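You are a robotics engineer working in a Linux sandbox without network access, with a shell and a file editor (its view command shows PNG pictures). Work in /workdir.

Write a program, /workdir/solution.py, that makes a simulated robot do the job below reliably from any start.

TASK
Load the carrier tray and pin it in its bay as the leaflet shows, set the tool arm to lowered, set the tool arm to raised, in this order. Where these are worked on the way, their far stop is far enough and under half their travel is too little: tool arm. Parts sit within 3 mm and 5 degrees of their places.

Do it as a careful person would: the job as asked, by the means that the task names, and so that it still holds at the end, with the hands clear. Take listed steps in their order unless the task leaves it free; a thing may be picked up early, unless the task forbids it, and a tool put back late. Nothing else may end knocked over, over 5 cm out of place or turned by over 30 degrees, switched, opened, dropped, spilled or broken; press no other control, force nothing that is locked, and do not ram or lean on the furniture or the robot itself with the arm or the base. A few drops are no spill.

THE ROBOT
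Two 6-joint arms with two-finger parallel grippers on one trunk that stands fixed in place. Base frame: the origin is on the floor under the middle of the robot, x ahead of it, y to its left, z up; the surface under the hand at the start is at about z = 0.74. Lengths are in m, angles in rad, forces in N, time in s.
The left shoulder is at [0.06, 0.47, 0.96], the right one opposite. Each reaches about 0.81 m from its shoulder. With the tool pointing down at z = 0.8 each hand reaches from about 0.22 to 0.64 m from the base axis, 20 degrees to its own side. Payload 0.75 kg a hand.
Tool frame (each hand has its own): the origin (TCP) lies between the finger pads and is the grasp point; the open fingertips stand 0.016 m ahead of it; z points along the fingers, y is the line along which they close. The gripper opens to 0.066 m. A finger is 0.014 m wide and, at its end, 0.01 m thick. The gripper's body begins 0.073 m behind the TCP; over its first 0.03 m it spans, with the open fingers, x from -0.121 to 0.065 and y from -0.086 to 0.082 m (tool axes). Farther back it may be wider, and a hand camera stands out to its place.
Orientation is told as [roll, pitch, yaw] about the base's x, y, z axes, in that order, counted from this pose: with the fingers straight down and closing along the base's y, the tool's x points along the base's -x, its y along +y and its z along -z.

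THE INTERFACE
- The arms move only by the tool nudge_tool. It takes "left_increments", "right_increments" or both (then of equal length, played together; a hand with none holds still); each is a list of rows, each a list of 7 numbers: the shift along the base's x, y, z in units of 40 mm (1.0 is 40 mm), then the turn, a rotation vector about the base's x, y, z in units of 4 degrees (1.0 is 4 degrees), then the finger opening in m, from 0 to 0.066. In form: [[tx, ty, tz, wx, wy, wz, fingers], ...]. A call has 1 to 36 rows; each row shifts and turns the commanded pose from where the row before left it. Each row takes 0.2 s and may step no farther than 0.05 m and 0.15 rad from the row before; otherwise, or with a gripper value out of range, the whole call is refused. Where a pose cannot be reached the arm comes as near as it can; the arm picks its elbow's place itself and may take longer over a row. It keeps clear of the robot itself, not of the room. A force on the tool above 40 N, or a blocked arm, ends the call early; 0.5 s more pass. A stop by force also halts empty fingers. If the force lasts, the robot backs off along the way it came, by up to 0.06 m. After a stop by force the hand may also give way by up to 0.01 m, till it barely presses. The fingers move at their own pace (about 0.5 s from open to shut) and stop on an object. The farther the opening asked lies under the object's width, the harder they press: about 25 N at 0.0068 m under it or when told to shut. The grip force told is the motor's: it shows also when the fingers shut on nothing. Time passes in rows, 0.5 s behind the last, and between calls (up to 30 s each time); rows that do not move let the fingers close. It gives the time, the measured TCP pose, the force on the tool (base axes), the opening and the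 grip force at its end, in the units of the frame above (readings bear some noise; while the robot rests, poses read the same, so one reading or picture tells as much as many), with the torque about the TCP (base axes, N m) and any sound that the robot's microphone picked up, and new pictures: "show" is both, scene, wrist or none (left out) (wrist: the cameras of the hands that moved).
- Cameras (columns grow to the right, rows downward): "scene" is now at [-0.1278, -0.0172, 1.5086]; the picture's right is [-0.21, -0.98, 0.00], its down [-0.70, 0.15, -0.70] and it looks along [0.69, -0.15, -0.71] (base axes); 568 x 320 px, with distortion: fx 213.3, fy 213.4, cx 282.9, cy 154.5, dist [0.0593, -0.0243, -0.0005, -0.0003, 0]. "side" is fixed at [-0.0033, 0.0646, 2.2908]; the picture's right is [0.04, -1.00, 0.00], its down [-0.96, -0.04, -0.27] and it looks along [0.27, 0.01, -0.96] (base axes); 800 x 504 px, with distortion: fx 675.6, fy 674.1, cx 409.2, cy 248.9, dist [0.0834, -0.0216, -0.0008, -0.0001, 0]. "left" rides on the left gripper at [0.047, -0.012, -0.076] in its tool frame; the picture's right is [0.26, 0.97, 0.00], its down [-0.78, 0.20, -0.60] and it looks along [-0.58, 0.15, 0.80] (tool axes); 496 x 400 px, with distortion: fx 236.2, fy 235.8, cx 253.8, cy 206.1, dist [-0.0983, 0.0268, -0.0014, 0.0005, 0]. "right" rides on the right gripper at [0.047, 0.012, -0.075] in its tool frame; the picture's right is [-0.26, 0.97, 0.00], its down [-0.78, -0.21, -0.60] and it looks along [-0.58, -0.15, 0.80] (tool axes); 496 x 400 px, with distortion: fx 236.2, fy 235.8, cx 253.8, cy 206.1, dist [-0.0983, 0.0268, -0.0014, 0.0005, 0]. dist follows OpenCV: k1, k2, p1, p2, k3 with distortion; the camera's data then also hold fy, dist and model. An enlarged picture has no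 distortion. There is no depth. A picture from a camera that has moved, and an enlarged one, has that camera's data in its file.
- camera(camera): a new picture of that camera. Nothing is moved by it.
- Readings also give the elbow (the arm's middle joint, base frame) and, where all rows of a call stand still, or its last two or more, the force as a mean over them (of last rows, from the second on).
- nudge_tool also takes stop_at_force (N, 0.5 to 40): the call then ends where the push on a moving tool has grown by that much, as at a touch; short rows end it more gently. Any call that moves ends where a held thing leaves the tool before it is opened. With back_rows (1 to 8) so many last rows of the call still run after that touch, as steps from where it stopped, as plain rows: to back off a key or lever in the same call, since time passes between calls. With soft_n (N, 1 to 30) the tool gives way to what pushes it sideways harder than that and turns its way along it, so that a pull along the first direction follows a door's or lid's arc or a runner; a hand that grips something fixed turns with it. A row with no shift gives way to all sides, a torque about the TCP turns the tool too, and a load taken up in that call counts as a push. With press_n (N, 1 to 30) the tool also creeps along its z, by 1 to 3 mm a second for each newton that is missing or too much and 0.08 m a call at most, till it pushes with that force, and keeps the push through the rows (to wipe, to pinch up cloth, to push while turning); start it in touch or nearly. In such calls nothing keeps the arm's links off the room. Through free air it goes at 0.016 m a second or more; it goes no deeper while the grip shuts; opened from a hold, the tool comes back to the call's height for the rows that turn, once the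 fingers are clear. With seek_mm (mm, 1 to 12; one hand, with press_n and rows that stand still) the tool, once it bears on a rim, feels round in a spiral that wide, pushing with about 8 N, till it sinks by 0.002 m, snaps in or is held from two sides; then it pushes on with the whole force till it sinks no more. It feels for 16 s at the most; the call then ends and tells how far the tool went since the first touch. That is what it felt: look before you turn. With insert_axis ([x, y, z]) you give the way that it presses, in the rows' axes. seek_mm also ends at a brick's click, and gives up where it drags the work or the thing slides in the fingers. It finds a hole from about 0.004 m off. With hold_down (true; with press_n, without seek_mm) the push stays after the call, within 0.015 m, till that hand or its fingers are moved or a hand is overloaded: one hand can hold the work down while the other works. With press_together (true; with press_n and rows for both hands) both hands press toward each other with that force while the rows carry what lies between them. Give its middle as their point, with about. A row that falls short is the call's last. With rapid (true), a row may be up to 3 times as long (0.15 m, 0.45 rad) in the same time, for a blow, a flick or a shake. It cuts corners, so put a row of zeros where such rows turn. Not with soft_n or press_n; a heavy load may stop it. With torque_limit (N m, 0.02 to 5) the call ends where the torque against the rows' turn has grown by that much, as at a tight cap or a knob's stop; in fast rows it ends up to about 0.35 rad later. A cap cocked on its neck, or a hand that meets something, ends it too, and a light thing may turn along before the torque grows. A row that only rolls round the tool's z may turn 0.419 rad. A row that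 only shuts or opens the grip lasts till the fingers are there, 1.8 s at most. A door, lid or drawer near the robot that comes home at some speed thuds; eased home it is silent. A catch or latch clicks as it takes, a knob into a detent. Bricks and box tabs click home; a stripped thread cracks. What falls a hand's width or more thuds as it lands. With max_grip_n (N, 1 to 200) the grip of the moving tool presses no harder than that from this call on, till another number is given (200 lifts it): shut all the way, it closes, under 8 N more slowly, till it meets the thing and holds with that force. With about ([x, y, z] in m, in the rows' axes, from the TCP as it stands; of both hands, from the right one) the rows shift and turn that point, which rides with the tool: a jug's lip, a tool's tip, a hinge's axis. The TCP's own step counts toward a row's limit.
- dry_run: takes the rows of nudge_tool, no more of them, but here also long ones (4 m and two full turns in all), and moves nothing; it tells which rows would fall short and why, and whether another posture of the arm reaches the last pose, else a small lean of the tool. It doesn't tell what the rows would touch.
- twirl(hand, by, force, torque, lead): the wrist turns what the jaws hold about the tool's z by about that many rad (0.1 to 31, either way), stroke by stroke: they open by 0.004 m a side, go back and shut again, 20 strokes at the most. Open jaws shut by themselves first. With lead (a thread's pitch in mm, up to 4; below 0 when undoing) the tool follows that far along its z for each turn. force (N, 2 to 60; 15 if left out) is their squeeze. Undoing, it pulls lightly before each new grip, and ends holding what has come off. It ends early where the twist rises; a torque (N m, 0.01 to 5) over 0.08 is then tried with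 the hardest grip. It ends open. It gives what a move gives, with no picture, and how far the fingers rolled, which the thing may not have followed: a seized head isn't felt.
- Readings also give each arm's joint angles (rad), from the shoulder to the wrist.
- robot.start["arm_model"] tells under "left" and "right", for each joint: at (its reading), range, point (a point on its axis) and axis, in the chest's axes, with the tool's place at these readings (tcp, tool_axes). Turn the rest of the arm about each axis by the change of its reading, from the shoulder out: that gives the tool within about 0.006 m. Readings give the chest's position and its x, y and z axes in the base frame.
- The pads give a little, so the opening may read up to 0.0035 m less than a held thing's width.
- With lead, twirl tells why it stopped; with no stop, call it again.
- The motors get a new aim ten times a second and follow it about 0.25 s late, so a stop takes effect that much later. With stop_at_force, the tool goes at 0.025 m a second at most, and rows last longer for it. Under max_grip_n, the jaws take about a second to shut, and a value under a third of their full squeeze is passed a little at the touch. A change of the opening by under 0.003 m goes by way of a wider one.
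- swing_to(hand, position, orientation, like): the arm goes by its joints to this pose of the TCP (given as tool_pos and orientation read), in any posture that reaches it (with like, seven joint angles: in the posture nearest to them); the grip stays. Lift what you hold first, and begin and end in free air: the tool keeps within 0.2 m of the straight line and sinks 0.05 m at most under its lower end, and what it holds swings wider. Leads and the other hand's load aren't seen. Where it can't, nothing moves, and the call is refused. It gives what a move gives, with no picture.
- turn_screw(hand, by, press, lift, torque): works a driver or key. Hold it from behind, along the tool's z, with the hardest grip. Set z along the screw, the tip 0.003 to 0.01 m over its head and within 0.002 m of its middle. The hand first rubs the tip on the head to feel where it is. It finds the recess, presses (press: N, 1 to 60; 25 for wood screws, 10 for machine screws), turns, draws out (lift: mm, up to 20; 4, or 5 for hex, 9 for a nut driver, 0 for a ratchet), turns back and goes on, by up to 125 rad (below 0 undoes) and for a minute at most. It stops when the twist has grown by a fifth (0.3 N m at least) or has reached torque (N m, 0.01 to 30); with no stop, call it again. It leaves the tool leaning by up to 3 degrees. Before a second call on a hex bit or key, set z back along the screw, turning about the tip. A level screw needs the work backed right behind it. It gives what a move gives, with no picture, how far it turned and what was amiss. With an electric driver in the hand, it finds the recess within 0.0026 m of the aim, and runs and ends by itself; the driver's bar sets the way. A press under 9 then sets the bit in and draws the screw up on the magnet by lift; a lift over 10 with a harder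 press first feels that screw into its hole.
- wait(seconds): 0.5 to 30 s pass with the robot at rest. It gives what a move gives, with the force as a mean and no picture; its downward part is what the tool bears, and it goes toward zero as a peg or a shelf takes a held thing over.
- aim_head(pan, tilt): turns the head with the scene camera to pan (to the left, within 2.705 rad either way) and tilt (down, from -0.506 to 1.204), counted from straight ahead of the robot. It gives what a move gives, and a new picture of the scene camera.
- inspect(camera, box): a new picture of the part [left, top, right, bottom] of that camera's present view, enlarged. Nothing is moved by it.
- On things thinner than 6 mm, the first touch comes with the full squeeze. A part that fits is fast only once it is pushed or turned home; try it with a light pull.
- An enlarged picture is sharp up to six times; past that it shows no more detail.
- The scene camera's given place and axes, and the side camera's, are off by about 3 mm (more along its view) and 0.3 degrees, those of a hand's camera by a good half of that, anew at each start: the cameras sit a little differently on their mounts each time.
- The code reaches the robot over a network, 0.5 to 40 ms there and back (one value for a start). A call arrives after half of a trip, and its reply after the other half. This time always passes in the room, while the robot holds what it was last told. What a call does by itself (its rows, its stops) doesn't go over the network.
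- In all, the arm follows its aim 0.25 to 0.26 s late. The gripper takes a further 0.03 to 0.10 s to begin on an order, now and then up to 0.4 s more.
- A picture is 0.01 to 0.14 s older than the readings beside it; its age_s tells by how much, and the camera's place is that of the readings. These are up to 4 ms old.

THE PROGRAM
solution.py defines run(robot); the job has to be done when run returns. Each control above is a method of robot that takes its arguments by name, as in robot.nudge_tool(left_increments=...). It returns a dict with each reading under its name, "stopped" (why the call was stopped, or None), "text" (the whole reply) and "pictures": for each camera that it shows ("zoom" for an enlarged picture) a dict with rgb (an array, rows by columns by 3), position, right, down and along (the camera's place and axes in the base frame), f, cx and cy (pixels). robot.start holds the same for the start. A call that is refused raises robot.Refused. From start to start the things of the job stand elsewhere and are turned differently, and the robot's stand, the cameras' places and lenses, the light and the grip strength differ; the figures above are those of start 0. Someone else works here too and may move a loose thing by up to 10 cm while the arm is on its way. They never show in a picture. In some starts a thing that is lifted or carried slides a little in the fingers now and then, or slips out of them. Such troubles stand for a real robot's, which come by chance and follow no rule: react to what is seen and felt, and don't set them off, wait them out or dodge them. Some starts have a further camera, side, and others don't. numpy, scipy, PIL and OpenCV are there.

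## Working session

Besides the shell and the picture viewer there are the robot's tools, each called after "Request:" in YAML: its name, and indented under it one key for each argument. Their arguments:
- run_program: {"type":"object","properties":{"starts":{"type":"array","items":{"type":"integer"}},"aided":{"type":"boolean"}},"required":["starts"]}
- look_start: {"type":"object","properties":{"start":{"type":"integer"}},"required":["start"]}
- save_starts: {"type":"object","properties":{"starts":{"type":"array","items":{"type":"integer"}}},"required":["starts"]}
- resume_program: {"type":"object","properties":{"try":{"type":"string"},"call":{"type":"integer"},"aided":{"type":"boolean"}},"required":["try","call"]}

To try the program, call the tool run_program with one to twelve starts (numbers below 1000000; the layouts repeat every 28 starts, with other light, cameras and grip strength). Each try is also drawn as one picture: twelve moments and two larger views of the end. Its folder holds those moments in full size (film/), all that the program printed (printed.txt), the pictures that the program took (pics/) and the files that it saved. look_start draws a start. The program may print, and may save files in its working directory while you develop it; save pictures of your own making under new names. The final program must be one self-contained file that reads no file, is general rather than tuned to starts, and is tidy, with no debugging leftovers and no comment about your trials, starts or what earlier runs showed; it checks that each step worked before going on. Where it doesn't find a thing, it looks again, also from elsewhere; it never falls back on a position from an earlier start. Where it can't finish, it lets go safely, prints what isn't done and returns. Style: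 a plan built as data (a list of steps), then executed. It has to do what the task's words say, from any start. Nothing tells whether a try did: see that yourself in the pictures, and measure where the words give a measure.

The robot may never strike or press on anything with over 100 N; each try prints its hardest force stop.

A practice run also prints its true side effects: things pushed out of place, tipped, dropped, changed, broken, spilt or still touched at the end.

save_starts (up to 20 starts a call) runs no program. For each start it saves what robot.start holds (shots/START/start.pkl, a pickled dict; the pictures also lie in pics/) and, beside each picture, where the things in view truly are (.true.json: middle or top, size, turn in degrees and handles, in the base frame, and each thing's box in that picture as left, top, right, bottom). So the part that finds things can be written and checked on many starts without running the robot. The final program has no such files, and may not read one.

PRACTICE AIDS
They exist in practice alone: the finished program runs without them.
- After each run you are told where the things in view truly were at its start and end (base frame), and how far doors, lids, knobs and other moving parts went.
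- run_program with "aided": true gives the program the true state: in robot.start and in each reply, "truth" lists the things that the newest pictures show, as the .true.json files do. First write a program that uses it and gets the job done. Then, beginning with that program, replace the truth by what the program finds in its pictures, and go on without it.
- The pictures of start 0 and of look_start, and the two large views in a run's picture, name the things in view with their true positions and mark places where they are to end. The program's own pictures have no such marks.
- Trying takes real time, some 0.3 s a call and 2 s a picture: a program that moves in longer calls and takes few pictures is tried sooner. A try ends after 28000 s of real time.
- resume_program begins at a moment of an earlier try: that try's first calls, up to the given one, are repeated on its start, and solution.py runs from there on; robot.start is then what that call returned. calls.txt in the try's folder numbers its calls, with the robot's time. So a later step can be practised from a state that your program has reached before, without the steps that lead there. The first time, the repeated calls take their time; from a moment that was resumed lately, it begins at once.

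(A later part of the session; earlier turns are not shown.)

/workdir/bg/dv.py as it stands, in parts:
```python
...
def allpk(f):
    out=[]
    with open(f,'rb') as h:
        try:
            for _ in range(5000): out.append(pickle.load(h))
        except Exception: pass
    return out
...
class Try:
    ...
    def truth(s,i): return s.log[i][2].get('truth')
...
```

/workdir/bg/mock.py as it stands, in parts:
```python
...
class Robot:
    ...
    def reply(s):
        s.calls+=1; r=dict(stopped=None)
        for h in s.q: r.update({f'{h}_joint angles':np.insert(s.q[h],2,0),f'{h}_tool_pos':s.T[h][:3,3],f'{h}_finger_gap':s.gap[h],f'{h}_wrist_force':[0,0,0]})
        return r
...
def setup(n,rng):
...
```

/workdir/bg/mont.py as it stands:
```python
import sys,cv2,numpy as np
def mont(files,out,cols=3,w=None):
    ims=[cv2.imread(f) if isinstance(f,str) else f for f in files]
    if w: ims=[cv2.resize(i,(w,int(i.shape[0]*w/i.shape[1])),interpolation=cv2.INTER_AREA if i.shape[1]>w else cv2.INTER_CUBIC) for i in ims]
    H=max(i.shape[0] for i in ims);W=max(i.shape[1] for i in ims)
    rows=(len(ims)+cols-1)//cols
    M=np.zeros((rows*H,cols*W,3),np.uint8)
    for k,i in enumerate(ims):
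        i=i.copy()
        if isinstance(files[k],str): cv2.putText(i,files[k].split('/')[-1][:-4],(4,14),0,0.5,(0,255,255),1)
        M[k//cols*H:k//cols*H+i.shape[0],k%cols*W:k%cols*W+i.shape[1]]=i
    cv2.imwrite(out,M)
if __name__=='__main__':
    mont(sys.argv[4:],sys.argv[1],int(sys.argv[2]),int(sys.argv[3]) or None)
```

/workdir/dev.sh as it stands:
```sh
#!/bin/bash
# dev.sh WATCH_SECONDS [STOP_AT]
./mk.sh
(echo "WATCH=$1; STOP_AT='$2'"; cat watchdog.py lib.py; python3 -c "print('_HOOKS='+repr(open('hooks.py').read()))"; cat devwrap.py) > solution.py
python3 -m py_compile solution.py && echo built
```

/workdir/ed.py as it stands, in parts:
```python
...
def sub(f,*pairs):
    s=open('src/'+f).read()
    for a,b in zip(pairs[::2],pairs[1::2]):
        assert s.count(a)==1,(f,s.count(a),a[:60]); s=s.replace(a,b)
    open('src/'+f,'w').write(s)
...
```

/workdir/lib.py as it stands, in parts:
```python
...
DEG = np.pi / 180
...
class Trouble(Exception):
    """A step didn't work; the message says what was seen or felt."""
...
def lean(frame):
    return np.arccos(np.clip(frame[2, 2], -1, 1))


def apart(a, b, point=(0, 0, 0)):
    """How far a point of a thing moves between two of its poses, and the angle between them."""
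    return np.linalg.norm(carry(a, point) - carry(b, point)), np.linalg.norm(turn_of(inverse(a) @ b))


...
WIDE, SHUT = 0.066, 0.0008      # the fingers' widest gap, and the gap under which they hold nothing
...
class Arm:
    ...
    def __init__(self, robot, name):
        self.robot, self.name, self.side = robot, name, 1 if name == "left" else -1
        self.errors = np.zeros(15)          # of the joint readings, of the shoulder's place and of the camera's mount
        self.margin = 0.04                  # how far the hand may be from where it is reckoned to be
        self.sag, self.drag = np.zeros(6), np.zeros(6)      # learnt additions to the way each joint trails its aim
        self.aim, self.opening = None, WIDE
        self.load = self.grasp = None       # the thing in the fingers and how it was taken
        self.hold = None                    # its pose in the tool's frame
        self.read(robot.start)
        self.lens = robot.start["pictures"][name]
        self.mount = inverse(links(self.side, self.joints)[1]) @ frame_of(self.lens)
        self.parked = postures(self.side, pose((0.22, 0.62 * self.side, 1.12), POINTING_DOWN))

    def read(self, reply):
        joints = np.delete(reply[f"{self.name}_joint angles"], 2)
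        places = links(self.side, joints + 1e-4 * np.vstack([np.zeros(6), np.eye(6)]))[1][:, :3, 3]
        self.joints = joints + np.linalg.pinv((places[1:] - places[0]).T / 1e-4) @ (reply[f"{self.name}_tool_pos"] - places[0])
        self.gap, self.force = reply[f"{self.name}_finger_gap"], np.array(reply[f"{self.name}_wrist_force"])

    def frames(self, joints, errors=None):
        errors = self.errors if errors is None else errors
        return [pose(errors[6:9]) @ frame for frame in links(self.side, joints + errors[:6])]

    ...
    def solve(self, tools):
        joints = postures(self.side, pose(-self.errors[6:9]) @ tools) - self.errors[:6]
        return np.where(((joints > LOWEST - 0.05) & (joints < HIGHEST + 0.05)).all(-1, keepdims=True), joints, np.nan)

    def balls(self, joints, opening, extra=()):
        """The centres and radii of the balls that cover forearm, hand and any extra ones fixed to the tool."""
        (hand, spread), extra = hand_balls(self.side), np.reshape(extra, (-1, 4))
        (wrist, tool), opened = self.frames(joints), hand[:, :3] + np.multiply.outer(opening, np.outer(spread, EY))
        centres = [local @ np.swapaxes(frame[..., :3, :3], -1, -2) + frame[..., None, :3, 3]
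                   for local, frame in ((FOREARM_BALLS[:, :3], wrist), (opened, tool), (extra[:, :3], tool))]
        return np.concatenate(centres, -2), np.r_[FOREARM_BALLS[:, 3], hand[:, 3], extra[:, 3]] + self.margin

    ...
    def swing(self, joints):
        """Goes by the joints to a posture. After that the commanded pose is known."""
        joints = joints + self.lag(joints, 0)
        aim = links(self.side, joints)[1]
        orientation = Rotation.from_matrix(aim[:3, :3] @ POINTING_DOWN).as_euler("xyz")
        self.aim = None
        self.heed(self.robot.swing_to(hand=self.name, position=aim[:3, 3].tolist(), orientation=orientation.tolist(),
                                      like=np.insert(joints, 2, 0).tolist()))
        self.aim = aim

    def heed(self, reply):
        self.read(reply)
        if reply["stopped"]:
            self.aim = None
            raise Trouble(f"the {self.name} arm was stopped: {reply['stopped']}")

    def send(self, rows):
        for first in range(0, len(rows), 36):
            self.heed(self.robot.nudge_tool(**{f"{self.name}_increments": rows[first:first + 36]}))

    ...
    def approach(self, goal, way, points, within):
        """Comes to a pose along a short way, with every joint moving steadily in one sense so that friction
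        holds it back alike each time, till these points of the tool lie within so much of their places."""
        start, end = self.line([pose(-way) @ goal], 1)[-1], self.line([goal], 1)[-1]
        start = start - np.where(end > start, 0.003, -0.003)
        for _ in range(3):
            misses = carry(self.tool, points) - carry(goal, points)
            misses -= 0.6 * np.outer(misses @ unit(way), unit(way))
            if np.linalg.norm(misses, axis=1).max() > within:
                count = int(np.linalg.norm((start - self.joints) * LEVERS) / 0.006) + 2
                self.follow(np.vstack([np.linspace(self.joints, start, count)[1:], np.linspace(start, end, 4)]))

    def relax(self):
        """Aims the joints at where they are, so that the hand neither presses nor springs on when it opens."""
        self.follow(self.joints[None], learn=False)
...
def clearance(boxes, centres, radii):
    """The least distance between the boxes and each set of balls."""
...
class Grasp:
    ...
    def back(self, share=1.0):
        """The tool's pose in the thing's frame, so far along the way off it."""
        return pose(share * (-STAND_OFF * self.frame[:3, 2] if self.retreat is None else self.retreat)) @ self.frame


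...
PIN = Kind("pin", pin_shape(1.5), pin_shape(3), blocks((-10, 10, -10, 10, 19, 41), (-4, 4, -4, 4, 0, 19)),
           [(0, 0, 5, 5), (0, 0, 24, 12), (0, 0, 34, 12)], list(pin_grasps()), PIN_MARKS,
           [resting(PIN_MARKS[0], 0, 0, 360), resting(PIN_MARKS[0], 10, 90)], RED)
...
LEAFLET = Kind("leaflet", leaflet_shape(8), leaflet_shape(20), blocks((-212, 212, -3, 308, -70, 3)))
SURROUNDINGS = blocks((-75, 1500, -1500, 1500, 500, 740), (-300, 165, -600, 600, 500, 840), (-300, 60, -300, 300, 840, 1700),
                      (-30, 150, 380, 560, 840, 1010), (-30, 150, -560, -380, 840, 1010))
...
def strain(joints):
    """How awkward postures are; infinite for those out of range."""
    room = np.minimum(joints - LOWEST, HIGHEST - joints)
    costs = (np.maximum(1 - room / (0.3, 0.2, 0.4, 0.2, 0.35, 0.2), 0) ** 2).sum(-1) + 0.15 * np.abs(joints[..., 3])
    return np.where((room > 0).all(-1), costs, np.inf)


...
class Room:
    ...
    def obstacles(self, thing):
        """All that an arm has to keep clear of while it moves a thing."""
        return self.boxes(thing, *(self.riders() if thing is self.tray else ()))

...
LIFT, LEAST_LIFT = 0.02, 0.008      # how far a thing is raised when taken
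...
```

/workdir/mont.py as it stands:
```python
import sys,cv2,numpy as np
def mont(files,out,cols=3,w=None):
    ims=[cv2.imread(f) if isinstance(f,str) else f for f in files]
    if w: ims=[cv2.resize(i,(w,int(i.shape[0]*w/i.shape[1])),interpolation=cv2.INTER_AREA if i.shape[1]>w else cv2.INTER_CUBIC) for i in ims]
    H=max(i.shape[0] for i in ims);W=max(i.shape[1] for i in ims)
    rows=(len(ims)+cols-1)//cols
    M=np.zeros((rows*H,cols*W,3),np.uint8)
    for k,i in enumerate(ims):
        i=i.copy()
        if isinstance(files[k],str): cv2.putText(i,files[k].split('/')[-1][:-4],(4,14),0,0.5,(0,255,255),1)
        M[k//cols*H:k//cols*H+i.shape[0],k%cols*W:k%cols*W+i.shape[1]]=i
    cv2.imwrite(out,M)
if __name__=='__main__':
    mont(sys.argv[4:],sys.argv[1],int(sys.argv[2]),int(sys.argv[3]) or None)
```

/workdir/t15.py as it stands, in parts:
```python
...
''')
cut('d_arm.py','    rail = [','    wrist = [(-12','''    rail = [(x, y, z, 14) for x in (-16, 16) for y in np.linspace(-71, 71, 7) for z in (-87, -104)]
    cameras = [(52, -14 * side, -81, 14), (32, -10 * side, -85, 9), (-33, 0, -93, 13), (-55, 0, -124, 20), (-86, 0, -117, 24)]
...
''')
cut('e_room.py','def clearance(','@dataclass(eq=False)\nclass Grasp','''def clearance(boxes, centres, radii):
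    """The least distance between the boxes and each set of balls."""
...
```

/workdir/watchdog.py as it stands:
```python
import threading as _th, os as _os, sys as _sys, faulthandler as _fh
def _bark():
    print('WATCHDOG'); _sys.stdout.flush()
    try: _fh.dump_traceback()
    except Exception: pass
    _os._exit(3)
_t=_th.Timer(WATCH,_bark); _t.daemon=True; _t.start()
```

```bash
cd /workdir; python3 - <<'E'
from ed import *
sub('d_arm.py',
'''        self.read(reply)
        if reply["stopped"]:
            self.aim = None
            raise Trouble(f"the {self.name} arm was stopped: {reply['stopped']}")
''','''        self.read(reply)
        self.leaning = "leant on" in reply["text"]
        if reply["stopped"] or "out of reach" in reply["text"]:
            self.aim = None
            raise Trouble(f"the {self.name} arm was stopped: {reply['stopped'] or 'a row fell short'}")
''',
'''        self.aim, self.opening = None, WIDE
''','''        self.aim, self.opening, self.leaning = None, WIDE, False
''',
'''        self.aim = None
        self.send(rows + [[0] * 6 + [self.opening]])
        self.aim = aims[-1]
''','''        self.aim, leant = None, self.leaning
        self.send(rows + [[0] * 6 + [self.opening]])
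        if learn and apart(self.tool, self.frames(path[-1])[1])[0] > 0.025:
            raise Trouble(f"the {self.name} arm didn't get where it was sent")
        self.aim = aims[-1]
        if self.leaning and not leant:
            raise Trouble(f"the {self.name} arm has brushed against something")
''',
'''np.linspace(start, end, 4)]))
''','''np.linspace(start, end, 4)]))
        if apart(self.tool, goal)[0] > 0.007:
            raise Trouble(f"the {self.name} hand can't be brought to its place")
''')
sub('e_room.py','(-300, 165, -600, 600, 500, 840)','(-300, 180, -600, 600, 500, 840)')
E
sed -i "s/r=dict(stopped=None)/r=dict(stopped=None,text='')/" mock.py; ./mk.sh; awk 'length>128' lib.py | head; grep -n "^def apart" -A4 src/a_head.py; (OMP_NUM_THREADS=1 timeout 560 python3 mock.py "[2,102,19,0,5,7]" > m1.txt &  OMP_NUM_THREADS=1 timeout 560 python3 mock.py "[107,10,110,8,9,12]" > m2.txt; wait); cat m1.txt m2.txt
```

```text
72:def apart(a, b, point=(0, 0, 0)):
73-    """How far a point of a thing moves between two of its poses, and the angle between them."""
74-    return np.linalg.norm(carry(a, point) - carry(b, point)), np.linalg.norm(turn_of(inverse(a) @ b))
75-
76-
2 67s calls 139 rows 1612 gap 4 blaR>4/15 blaL0/15 redR>7/30 redL0/15 blaR>4/0 blaL0/15 bluR>5/45 bluL0/15 redR>13/50 redL2/15 load coil 6: there is no way to get at the blue coil Not done: load coil 6, clear the tray's way, bring the tray to the bay 
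102 81s calls 240 rows 2789 gap 2 blaR>4/15 blaL0/15 redR>7/30 redL0/15 blaR>4/0 blaL0/15 redR>6/45 redL2/15 bluR>9/75 bluL0/15 bluR>13/50 bluL2/15 pinR>4/30 traL1/10 traR1/10 pinR2/30 handler 90 
19 64s calls 201 rows 2239 gap 2 blaL0/15 blaL1/30 redR>9/55 redL2/15 bluL>5/55 bluL0/15 redR>5/15 redL2/15 bluR>5/15 bluL2/15 traL0/0 traR1/10 pinL2/30 handler 90 
0 60s calls 203 rows 2300 gap 2 redL0/15 blaL0/15 bluL0/0 redR>8/55 redL0/0 blaR>7/45 blaL2/0 bluR>6/0 bluL2/15 pinR>4/30 traL0/0 traR1/10 pinR2/30 handler 90 
5 67s calls 207 rows 2418 gap 2 bluL0/15 redL1/30 redR>4/0 redL0/15 bluR>5/15 bluL2/15 blaR>4/30 blaL0/15 blaR>7/55 blaL2/15 traL0/0 traR1/10 pinL2/30 handler 90 
7 86s calls 241 rows 2711 gap 2 redL>6/65 redL0/15 blaR>4/15 blaL0/15 blaR>33/100 redR>4/15 redL0/15 bluR>6/45 bluL0/15 bluL>7/55 bluL2/15 blaL>9/45 blaL2/15 traL0/0 traR1/10 pinL2/30 handler 90 
107 98s calls 234 rows 2702 gap 2 blaL>6/65 blaL0/15 blaR>4/15 blaL0/15 bluR>9/65 bluL0/0 bluR>4/15 bluL0/15 redR>8/45 redL2/15 redL>7/55 redL2/0 traL0/0 traR1/10 pinL2/30 handler 90 
10 70s calls 203 rows 2211 gap 2 redL0/15 blaL2/0 bluR>4/15 bluL0/15 bluL>5/55 bluL0/15 blaR>35/105 redR>4/15 redL0/15 blaL>8/55 blaL0/15 traL0/0 traL1/10 pinL2/30 handler 90 
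110 69s calls 200 rows 2238 gap 2 blaL0/15 blaL2/0 bluR>4/15 bluL0/15 redL>7/55 redL2/15 redR>10/75 redL2/15 bluR>4/15 bluL0/15 traL0/0 traL1/10 pinL2/30 handler 90 
8 72s calls 228 rows 2494 gap 2 redL1/15 blaR>8/30 blaL0/15 bluL>8/45 bluL0/15 blaR>8/45 blaL2/15 bluR>7/65 bluL2/15 redR>7/30 redL2/15 pinL>8/45 traL0/0 traR1/10 pinL2/30 handler 90 
9 74s calls 227 rows 2542 gap 4 bluL1/15 blaR>4/15 blaL0/15 redR>7/55 redL0/15 blaR>4/15 blaL0/15 bluR>5/45 bluL0/15 redR>5/15 redL2/15 traL0/0 traL1/10 pinL>12/90 pinL4/55 handler 90 
12 63s calls 213 rows 2374 gap 2 redL0/15 blaL>6/65 blaL0/15 bluR>4/15 bluL0/15 bluR>8/30 bluL2/0 redR>6/30 redL0/15 blaR>5/15 blaL2/15 traL1/10 traR0/0 pinL2/30 handler 90 
```

```bash
cd /workdir; cat > t69.py <<'E'
from mock import *
np.set_printoptions(precision=1,suppress=True,linewidth=200)
for n in (2,102):
    rb,J=setup(n,np.random.default_rng(n)); R=J.room
    p=[p for p in R.parts if not p.upright][0]; R.parts=[p]+[q for q in R.parts if q.kind is PIN]
    print(n,p.frame[:3,3]*1e3,p.frame[:3,:3])
    G=p.kind.grasps; boxes=R.obstacles(p); res=[]
    for arm in J.arms:
        tools=p.frame@np.array([[g.back(s) for s in (0,.5,1,0)] for g in G]); tools[:,-1,2,3]+=LEAST_LIFT
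        j=arm.solve(tools); ok=np.isfinite(strain(j).max(-1))&(np.ptp(j,axis=-2).max(-1)<.9)
        for k in np.flatnonzero(ok):
            c,r=arm.balls(j[k],G[k].opening); g=clearance(boxes,c,r).min(); res.append((g,arm,k,c,r))
    res.sort(key=lambda x:-x[0])
    for g,arm,k,c,r in res[:8]:
        gs=np.array([[clearance(boxes,c[s,b:b+1],r[b]) for b in range(len(r))] for s in range(4)]); s,b=np.unravel_index(gs.argmin(),gs.shape)
        print('   ',round(g*1e3,1),arm.name,G[k].width,round(G[k].cost,1),round(180-lean(G[k].frame)/DEG),'stage',s,'ball',b,c[s,b]*1e3)
T=Try('030_start170')
print([x for x in T.truth(0) if x.get('tilt',0)>30])
E
timeout 200 python3 t69.py; grep " hop " runs/030_start170/dev.txt | cut -c1-190
```

```text
2 [ 412.1 -219.7  753.4] [[-0.5  0.1  0.9]
 [ 0.9  0.   0.5]
 [ 0.   1.  -0.1]]
    -4.5 right 0.046 3.5 100 stage 0 ball 7 [ 432.5 -247.7  756.2]
    -8.7 right 0.0065 4.0 105 stage 2 ball 63 [ 516.8 -152.8  928.7]
    -9.0 right 0.0065 2.0 105 stage 2 ball 65 [ 524.8 -148.1  939.5]
    -9.0 right 0.0065 3.2 105 stage 2 ball 65 [ 524.1 -148.6  944.4]
    -9.0 right 0.0065 7.8 105 stage 1 ball 65 [ 527.3 -146.7  923.3]
    -17.1 right 0.046 3.5 85 stage 2 ball 62 [ 518.7 -158.1  922.1]
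    -20.0 right 0.0065 2.0 85 stage 2 ball 61 [ 523.3 -132.8  922.3]
    -20.0 right 0.0065 3.2 85 stage 2 ball 61 [ 524.1 -132.4  927.3]
102 [ 469.9 -186.3  753.4] [[-0.5  0.1 -0.9]
 [ 0.9  0.  -0.5]
 [ 0.  -1.  -0.1]]
    9.7 right 0.0065 8.8 85 stage 0 ball 8 [ 406.9 -182.1  755.5]
    9.7 right 0.0065 7.8 85 stage 0 ball 7 [ 406.9 -182.1  755.5]
    9.6 right 0.0065 8.8 75 stage 0 ball 6 [ 402.6 -184.6  754.1]
    9.6 right 0.0065 7.8 75 stage 0 ball 8 [ 418.1 -211.5  754.1]
    7.3 right 0.0065 5.0 85 stage 0 ball 6 [ 404.  -183.9  751.8]
    7.3 right 0.0065 4.0 85 stage 0 ball 8 [ 419.5 -210.7  751.8]
    6.8 right 0.0065 5.0 75 stage 0 ball 6 [ 403.5 -184.1  751.3]
    6.8 right 0.0065 4.0 75 stage 0 ball 8 [ 419.  -210.9  751.3]
[{'name': 'sample coil', 'centre': [0.441, -0.203, 0.747], 'size': [0.046, 0.017, 0.067], 'yaw': 120.0, 'tilt': 95, 'foot_top_z': [0.731, 0.763]}]
[63 373s]   hop blue coil right relay 4.8 from [496.9 -45.7 747.3|-0.1 -0.1 87.9] to [387.7 -13.1 750.0|-0.0 -0.0 -150.0] lean 45 w 0.0065 gc 1.17
[79 410s]   hop blue coil left final 0.2 from [388.8 -13.9 750.0|-0.0 -0.0 -150.0] to [497.2 180.0 752.0|0.0 0.0 121.6] lean 15 w 0.0065 gc 0.17
[104 486s]   hop black coil right relay 7.0 from [558.8 -253.8 738.2|0.0 -0.0 120.7] to [427.7 -13.3 750.0|0.0 0.0 180.0] lean 30 w 0.0065 gc 2.33
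[121 519s]   hop black coil left final 0.2 from [428.2 -11.2 750.0|0.0 0.0 180.0] to [429.6 285.6 750.7|-0.1 -0.8 121.5] lean 15 w 0.0065 gc 0.17
[144 564s]   hop red coil right relay 3.8 from [559.8 -389.4 738.2|-0.5 -0.5 86.4] to [347.5 -53.0 750.0|0.0 0.0 30.0] lean 15 w 0.0065 gc 0.17
[162 594s]   hop red coil left final 0.2 from [348.7 -52.4 750.0|0.0 0.0 30.0] to [456.6 159.9 750.1|-0.6 -1.0 121.7] lean 15 w 0.0065 gc 0.17
[189 673s]   hop black coil right relay 11.5 from [580.6 -74.5 748.7|0.0 -0.2 -35.0] to [347.7 -13.0 750.0|0.0 0.0 90.0] lean 45 w 0.003 gc 6.0
[212 731s]   hop black coil left final 0.3 from [348.5 -12.8 750.0|0.0 0.0 90.0] to [426.1 212.9 750.7|-0.8 -0.2 121.5] lean 15 w 0.0065 gc 0.17
[233 783s]   hop blue coil right relay 3.7 from [322.9 -223.9 739.8|-0.4 -0.7 -45.5] to [347.5 -53.0 750.0|0.0 0.0 30.0] lean 0 w 0.0065 gc 0.33
[249 814s]   hop blue coil left final 0.2 from [348.0 -53.0 750.0|0.0 0.0 30.0] to [394.9 263.7 751.4|-0.3 0.0 121.9] lean 15 w 0.0065 gc 0.17
[271 875s]   hop red coil right relay 30.5 from [470.2 -189.5 745.5|-46.8 -89.2 87.9] to [440.1 7.3 753.8|-65.6 -65.6 71.6] lean 75 w 0.0065 gc 5.0
[292 944s]   hop red coil right relay 9.4 from [441.6 8.6 753.8|-65.6 -65.6 71.6] to [387.7 -13.1 750.0|-0.0 -0.0 -120.0] lean 45 w 0.0065 gc 2.42
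[311 1000s]   hop red coil left relay 9.5 from [441.8 8.0 753.8|-65.8 -65.2 71.0] to [388.2 146.9 740.0|0.0 0.0 -30.0] lean 45 w 0.0065 gc 2.42
[314 1030s]   hop red coil left relay 11.1 from [442.3 10.9 751.6|-66.8 -65.8 70.7] to [348.9 347.0 740.0|0.0 0.0 150.0] lean 65 w 0.0065 gc 3.83
[332 1063s]   hop red coil left final 1.9 from [351.2 347.5 740.0|0.0 0.0 150.0] to [462.7 234.2 752.0|0.0 0.0 121.9] lean 15 w 0.0065 gc 0.17
[355 1104s]   hop pin right relay 3.9 from [280.5 0.3 738.9|0.3 0.1 1.3] to [306.8 -252.8 740.0|0.0 0.0 30.0] lean 30 w 0.02 gc 0.2
```

```bash
cd /workdir; grep -h TROUBLE runs/02[3-9]*/dev.txt runs/030*/dev.txt | sed 's/^[^T]*TROUBLE //; s/red\|blue\|black/X/' | cut -c1-70 | sort | uniq -c | sort -rn; cat > t70.py <<'E'
from dv import *
import glob
for d in sorted(glob.glob('runs/02[3-9]*')+glob.glob('runs/030*')):
    if not glob.glob(d+'/log.pk'): continue
    prev=None; tools=[]
    for i,(n,k,r) in enumerate(allpk(d+'/log.pk')):
        if not isinstance(r,dict): continue
        if 'left_tool_pos' in r: tools=tools[-2:]+[r['left_tool_pos'],r['right_tool_pos']]
        tr=r.get('truth')
        if not tr: continue
        cur=[(t['name'],np.array(t['centre'])) for t in tr if t['name'] in('sample coil','index pin','carrier tray')]
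        if prev:
            for nme,c in cur:
                same=[p for m,p in prev if m==nme]
                if len(same)==sum(m==nme for m,_ in cur) and same and min(np.linalg.norm(c-p) for p in same)>0.012:
                    gone=[p for p in same if min(np.linalg.norm(p-q) for m,q in cur if m==nme)>0.012]
                    dist=np.linalg.norm(np.array(tools)-c,axis=1).min()
                    if dist>0.07 and gone and np.linalg.norm(gone[0]-c)<0.13 and not any(m=='carrier tray' and min([np.linalg.norm(q-p) for mm,p in prev if mm==m]+[9])>0.004 and np.linalg.norm(np.array(tools)-q,axis=1).min()<0.09 for m,q in cur) and n not in('camera','inspect','aim_head'): print(d,i,n,nme,gone[0],c,round(dist,3))
        prev=cur
E
timeout 500 python3 t70.py | cut -c1-140 | head -30
```

```text
      8 the X coil isn't where it was
      4 there is no way to get at what lies in the tray's way
      3 there is no clear way for the left arm
      3 the tray isn't where it was
      3 the pin doesn't sit right
      3 the left arm was stopped: stopped in row 4 (left hand): the force on t
      3 a pin isn't in sight
      3 a X coil isn't in sight
      2 the tool arm isn't where it was
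      2 the pin doesn't go in
      1 the tool arm doesn't come to its stop; it is 4 mm down
      1 the pin isn't where it was
      1 the left arm was stopped: stopped in row 9 (left hand): the held thing
      1 the left arm was stopped: stopped in row 5 (left hand): the held thing
      1 the left arm was stopped: stopped in row 5 (left hand): the force on t
      1 the left arm was stopped: stopped in row 5 (left hand): the arm was bl
      1 the left arm was stopped: stopped in row 29 (left hand): the held thin
      1 the left arm was stopped: stopped in row 1 (left hand): the held thing
      1 the fingers didn't close on the pin
      1 the fingers didn't close on the X coil
      1 the X coil doesn't sit right
runs/023_start8 283 nudge_tool index pin [0.41 0.11 0.76] [0.35 0.09 0.76] 0.092
runs/030_start170 362 nudge_tool index pin [0.16 0.07 0.07] [0.18 0.1  0.06] 0.736
```

```bash
cd /workdir && ./dev.sh 2700 && wc -l solution.py lib.py src/*.py && python3 -c "import ast;ast.parse(open('solution.py').read())"
```

```text
built
  2165 solution.py
  2119 lib.py
    96 src/a_head.py
   201 src/b_shapes.py
   174 src/c_vision.py
   237 src/d_arm.py
   317 src/e_room.py
   394 src/f_know.py
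   700 src/g_job.py
  6403 total
```

```bash
cd /workdir && cat src/d_arm.py
```

```text
# ---------------------------------------------------------------- the arms

SHOULDER = np.array([0.06, 0.47, 0.96])
UPPER_ARM, CROOK, FOREARM, HAND = 0.30594, 0.1962, 0.3, 0.1997
LOWEST = np.array([-2.0, -1.5, 0.55, -2.97, 0.25, -2.97])       # joint ranges, short of stops and singular postures
HIGHEST = np.array([2.0, 1.15, 3.0, 2.97, 2.12, 2.97])
LEVERS = np.array([0.6, 0.6, 0.4, 0.25, 0.25, 0.13])            # how far each joint moves the hand, m per rad
POINTING_DOWN = np.diag([-1.0, 1.0, -1.0])
WIDE, SHUT = 0.066, 0.0008      # the fingers' widest gap, and the gap under which they hold nothing
GRIP_TOLERANCE = 0.0045         # between a thing's width and the fingers' gap
JOINT_SLOP = 0.0007


def links(side, joints):
    """The forearm's frame at the wrist and the tool's frame, for any number of postures. side is 1 on the left."""
    waist, shoulder, elbow, twist, pitch, roll = np.moveaxis(joints, -1, 0)
    base = pose(SHOULDER * (1, side, 1)) @ spin(EZ, -side * waist)
    wrist = base @ spin(EY, shoulder + CROOK) @ shift(z=UPPER_ARM) @ spin(EY, elbow - CROOK) @ shift(z=FOREARM)
    return wrist, wrist @ spin(EZ, -side * twist) @ spin(EY, pitch) @ spin(EZ, -side * roll) @ shift(z=HAND)


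def postures(side, tools):
    """The joint angles for tool frames, with the elbow up; NaN where the wrist is out of reach."""
    x, y, z = np.moveaxis(tools[..., :3, 3] - HAND * tools[..., :3, 2] - SHOULDER * (1, side, 1), -1, 0)
    out, waist = np.hypot(x, y), np.arctan2(y, x)
    cosine = (UPPER_ARM ** 2 + out ** 2 + z ** 2 - FOREARM ** 2) / (2 * UPPER_ARM * np.hypot(out, z))
    upper = np.arctan2(out, z) - np.arccos(cosine.clip(-1, 1))
    fore = np.arctan2(out - UPPER_ARM * np.sin(upper), z - UPPER_ARM * np.cos(upper)) % (2 * np.pi)
    rest = spin(EY, -fore) @ spin(EZ, -waist) @ tools
    joints = np.stack([-side * waist, upper - CROOK, fore - upper + CROOK,
                       -side * np.arctan2(rest[..., 1, 2], rest[..., 0, 2]), np.arccos(rest[..., 2, 2].clip(-1, 1)),
                       -side * np.arctan2(rest[..., 2, 1], -rest[..., 2, 0])], -1)
    return np.where(cosine[..., None] < 1, joints, np.nan)


@cache
def hand_balls(side):
    """Balls (x, y, z, radius) that cover the shut hand, in the tool's frame, and how far each moves with the opening."""
    finger = [(2, 11.5, 4.5), (4, 2, 5.5), (7, -8, 6.5), (9, -20, 8.5), (12, -33, 11), (14, -48, 13)]
    fingers = [(a * x, b * radius, z, radius) for x, z, radius in finger for a in (1, -1) for b in (1, -1)]
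    rail = [(x, y, z, 14) for x in (-16, 16) for y in np.linspace(-71, 71, 7) for z in (-87, -104)]
    cameras = [(52, -14 * side, -81, 14), (32, -10 * side, -85, 9), (-33, 0, -93, 13), (-55, 0, -124, 20), (-86, 0, -117, 24)]
    cameras += [(x, y, z, 9) for x, z in ((-101, -95), (-112, -112)) for y in (-14, 14)]
    wrist = [(-12, 0, -115, 32), (0, 0, -152, 35), (0, 0, -178, 35), (0, 0, -204, 37)]
    balls = np.array(fingers + rail + cameras + wrist) * MM
    return balls, np.sign(balls[:, 1]) / 2 * (np.arange(len(balls)) < len(fingers))


FOREARM_BALLS = np.array([(0, 0, -40, 40), (0, 0, -75, 40), *((0, 0, -back, 45) for back in (120, 170, 220, 280))]) * MM


class Arm:
    """One arm. Its frames are true ones: they allow for the errors of its readings as far as these are known."""

    def __init__(self, robot, name):
        self.robot, self.name, self.side = robot, name, 1 if name == "left" else -1
        self.errors = np.zeros(15)          # of the joint readings, of the shoulder's place and of the camera's mount
        self.margin = 0.04                  # how far the hand may be from where it is reckoned to be
        self.sag, self.drag = np.zeros(6), np.zeros(6)      # learnt additions to the way each joint trails its aim
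        self.aim, self.opening, self.leaning = None, WIDE, False
        self.load = self.grasp = None       # the thing in the fingers and how it was taken
        self.hold = None                    # its pose in the tool's frame
        self.read(robot.start)
        self.lens = robot.start["pictures"][name]
        self.mount = inverse(links(self.side, self.joints)[1]) @ frame_of(self.lens)
        self.parked = postures(self.side, pose((0.22, 0.62 * self.side, 1.12), POINTING_DOWN))

    def read(self, reply):
        joints = np.delete(reply[f"{self.name}_joint angles"], 2)
        places = links(self.side, joints + 1e-4 * np.vstack([np.zeros(6), np.eye(6)]))[1][:, :3, 3]
        self.joints = joints + np.linalg.pinv((places[1:] - places[0]).T / 1e-4) @ (reply[f"{self.name}_tool_pos"] - places[0])
        self.gap, self.force = reply[f"{self.name}_finger_gap"], np.array(reply[f"{self.name}_wrist_force"])

    def frames(self, joints, errors=None):
        errors = self.errors if errors is None else errors
        return [pose(errors[6:9]) @ frame for frame in links(self.side, joints + errors[:6])]

    def camera(self, joints, errors):
        return self.frames(joints, errors)[1] @ self.mount @ motion(errors[9:])

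    @property
    def tool(self):
        return self.frames(self.joints)[1]

    @property
    def grip_axes(self):
        return level_axes(self.tool[:3, 1])

    @property
    def gripping(self):
        return self.gap > SHUT and abs(self.gap - self.grasp.width) < GRIP_TOLERANCE

    def solve(self, tools):
        joints = postures(self.side, pose(-self.errors[6:9]) @ tools) - self.errors[:6]
        return np.where(((joints > LOWEST - 0.05) & (joints < HIGHEST + 0.05)).all(-1, keepdims=True), joints, np.nan)

    def balls(self, joints, opening, extra=()):
        """The centres and radii of the balls that cover forearm, hand and any extra ones fixed to the tool."""
        (hand, spread), extra = hand_balls(self.side), np.reshape(extra, (-1, 4))
        (wrist, tool), opened = self.frames(joints), hand[:, :3] + np.multiply.outer(opening, np.outer(spread, EY))
        centres = [local @ np.swapaxes(frame[..., :3, :3], -1, -2) + frame[..., None, :3, 3]
                   for local, frame in ((FOREARM_BALLS[:, :3], wrist), (opened, tool), (extra[:, :3], tool))]
        return np.concatenate(centres, -2), np.r_[FOREARM_BALLS[:, 3], hand[:, 3], extra[:, 3]] + self.margin

    def look(self, points=None):
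        """A picture of the hand's camera, enlarged round these points if there are any."""
        half = max(self.gap / MM / 2 - 0.5, 0)
        finger = np.array([(a * x, half + y, z) for x, thick, z in ((7, 11, 17), (30, 23, -50), (30, 23, -73))
                           for a in (1, -1) for y in (0, thick)]) * MM
        fingers = [Solid(finger * (1, side, 1)).at(self.tool) for side in (1, -1)]
        camera = self.camera(self.joints, self.errors)
        if points is None:
            return View(self.robot.camera(camera=self.name)["pictures"][self.name], camera, fingers)
        picture = self.robot.inspect(camera=self.name, box=View(self.lens, camera).box_round(points, 160))["pictures"]["zoom"]
        aside = inverse(self.camera(self.joints, np.zeros(15))) @ frame_of(picture)
        return View(picture, camera @ pose(rotation=aside[:3, :3]), fingers)

    def lag(self, joints, sense):
        """How far a joint's aim has to lie from it against weight and friction, while it moves in this sense."""
        out = np.sin(joints[1] + CROOK)
        sag = np.array([0, -0.0134 - 0.017 * out, -0.007, 0, 0.002, 0]) + self.sag
        drag = np.array([0.0025, 0.0145 + 0.009 * out, 0.01, 0.0035, 0.004, 0.004]) + self.drag
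        return sag + sense * drag.clip(0.0005, 0.04)

    def swing(self, joints):
        """Goes by the joints to a posture. After that the commanded pose is known."""
        joints = joints + self.lag(joints, 0)
        aim = links(self.side, joints)[1]
        orientation = Rotation.from_matrix(aim[:3, :3] @ POINTING_DOWN).as_euler("xyz")
        self.aim = None
        self.heed(self.robot.swing_to(hand=self.name, position=aim[:3, 3].tolist(), orientation=orientation.tolist(),
                                      like=np.insert(joints, 2, 0).tolist()))
        self.aim = aim

    def heed(self, reply):
        self.read(reply)
        self.leaning = "leant on" in reply["text"]
        if reply["stopped"] or "out of reach" in reply["text"]:
            self.aim = None
            raise Trouble(f"the {self.name} arm was stopped: {reply['stopped'] or 'a row fell short'}")

    def send(self, rows):
        for first in range(0, len(rows), 36):
            self.heed(self.robot.nudge_tool(**{f"{self.name}_increments": rows[first:first + 36]}))

    def follow(self, path, learn=True):
        """Runs through postures, one a row, with each joint aimed ahead by its lag, and learns from the miss."""
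        if np.isnan(path).any():
            raise Trouble(f"the {self.name} arm can't reach there")
        if self.aim is None:
            self.swing(self.joints)
        rows, trailing, aims = [], self.joints, []
        for joints in path:
            trailing = trailing.clip(joints - JOINT_SLOP, joints + JOINT_SLOP)
            sense = (joints - trailing) / JOINT_SLOP
            aims.append(joints + self.lag(joints, sense))
        aims = [self.aim, *links(self.side, np.array(aims))[1]]
        for before, after in zip(aims, aims[1:]):
            move, twist = after[:3, 3] - before[:3, 3], turn_of(after @ inverse(before))
            parts = int(max(np.linalg.norm(move) / 0.049, np.linalg.norm(twist) / 0.147)) + 1
            rows += [[*(move / 0.04 / parts).tolist(), *(twist / (4 * DEG) / parts).tolist(), self.opening]] * parts
        self.aim, leant = None, self.leaning
        self.send(rows + [[0] * 6 + [self.opening]])
        if learn and apart(self.tool, self.frames(path[-1])[1])[0] > 0.025:
            raise Trouble(f"the {self.name} arm didn't get where it was sent")
        self.aim = aims[-1]
        if self.leaning and not leant:
            raise Trouble(f"the {self.name} arm has brushed against something")
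        miss = learn * (path[-1] - self.joints).clip(-0.03, 0.03)
        self.sag, self.drag = self.sag + 0.35 * miss, self.drag + 0.2 * sense * miss

    def line(self, stops, pace):
        """The postures along straight lines from the tool's present pose through these, so far apart."""
        path, start = [], self.tool
        for stop in stops:
            distance, angle = apart(start, stop)
            count = int((distance + 0.1 * angle) / pace) + 1
            path += [between(start, stop, (k + 1) / count) for k in range(count)]
            start = stop
        path = self.solve(np.array(path))
        if not np.abs(np.diff(np.vstack([self.joints, path]), axis=0)).max() < 1:
            raise Trouble(f"the {self.name} arm can't go straight there")
        return path

    def go(self, *stops, pace=0.008, learn=True):
        """Goes straight through tool poses."""
        self.follow(self.line(stops, pace), learn)

    def approach(self, goal, way, points, within):
        """Comes to a pose along a short way, with every joint moving steadily in one sense so that friction
        holds it back alike each time, till these points of the tool lie within so much of their places."""
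        start, end = self.line([pose(-way) @ goal], 1)[-1], self.line([goal], 1)[-1]
        start = start - np.where(end > start, 0.003, -0.003)
        for _ in range(3):
            misses = carry(self.tool, points) - carry(goal, points)
            misses -= 0.6 * np.outer(misses @ unit(way), unit(way))
            if np.linalg.norm(misses, axis=1).max() > within:
                count = int(np.linalg.norm((start - self.joints) * LEVERS) / 0.006) + 2
                self.follow(np.vstack([np.linspace(self.joints, start, count)[1:], np.linspace(start, end, 4)]))
        if apart(self.tool, goal)[0] > 0.007:
            raise Trouble(f"the {self.name} hand can't be brought to its place")

    def relax(self):
        """Aims the joints at where they are, so that the hand neither presses nor springs on when it opens."""
        self.follow(self.joints[None], learn=False)

    def grip(self, *openings):
        self.opening = openings[-1]
        self.send([[0] * 6 + [opening] for opening in openings + openings[-1:]])

    def release(self, opening):
        """Eases the squeeze before the fingers part, lest they flick a light thing over."""
        eased = max(self.gap - 0.001, 0.0032)
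        self.grip(*[eased] * 3, *[min(eased + 0.004, WIDE)] * 3, opening, opening)


class Head:
    """The scene camera."""

    def __init__(self, robot):
        self.robot, self.errors = robot, np.zeros(6)
        self.told = self.overview = None

    def camera(self, told, errors):
        return pose(told[:3, 3] + errors[:3], turn(errors[3:]) @ told[:3, :3])

    def view(self, picture):
        self.told = frame_of(picture)
        return View(picture, self.camera(self.told, self.errors))

    def aim(self, pan):
        self.overview = self.view(self.robot.aim_head(pan=pan, tilt=0.9)["pictures"]["scene"])

    def look(self, points):
        return self.view(self.robot.inspect(camera="scene", box=self.overview.box_round(points, 96))["pictures"]["zoom"])
```

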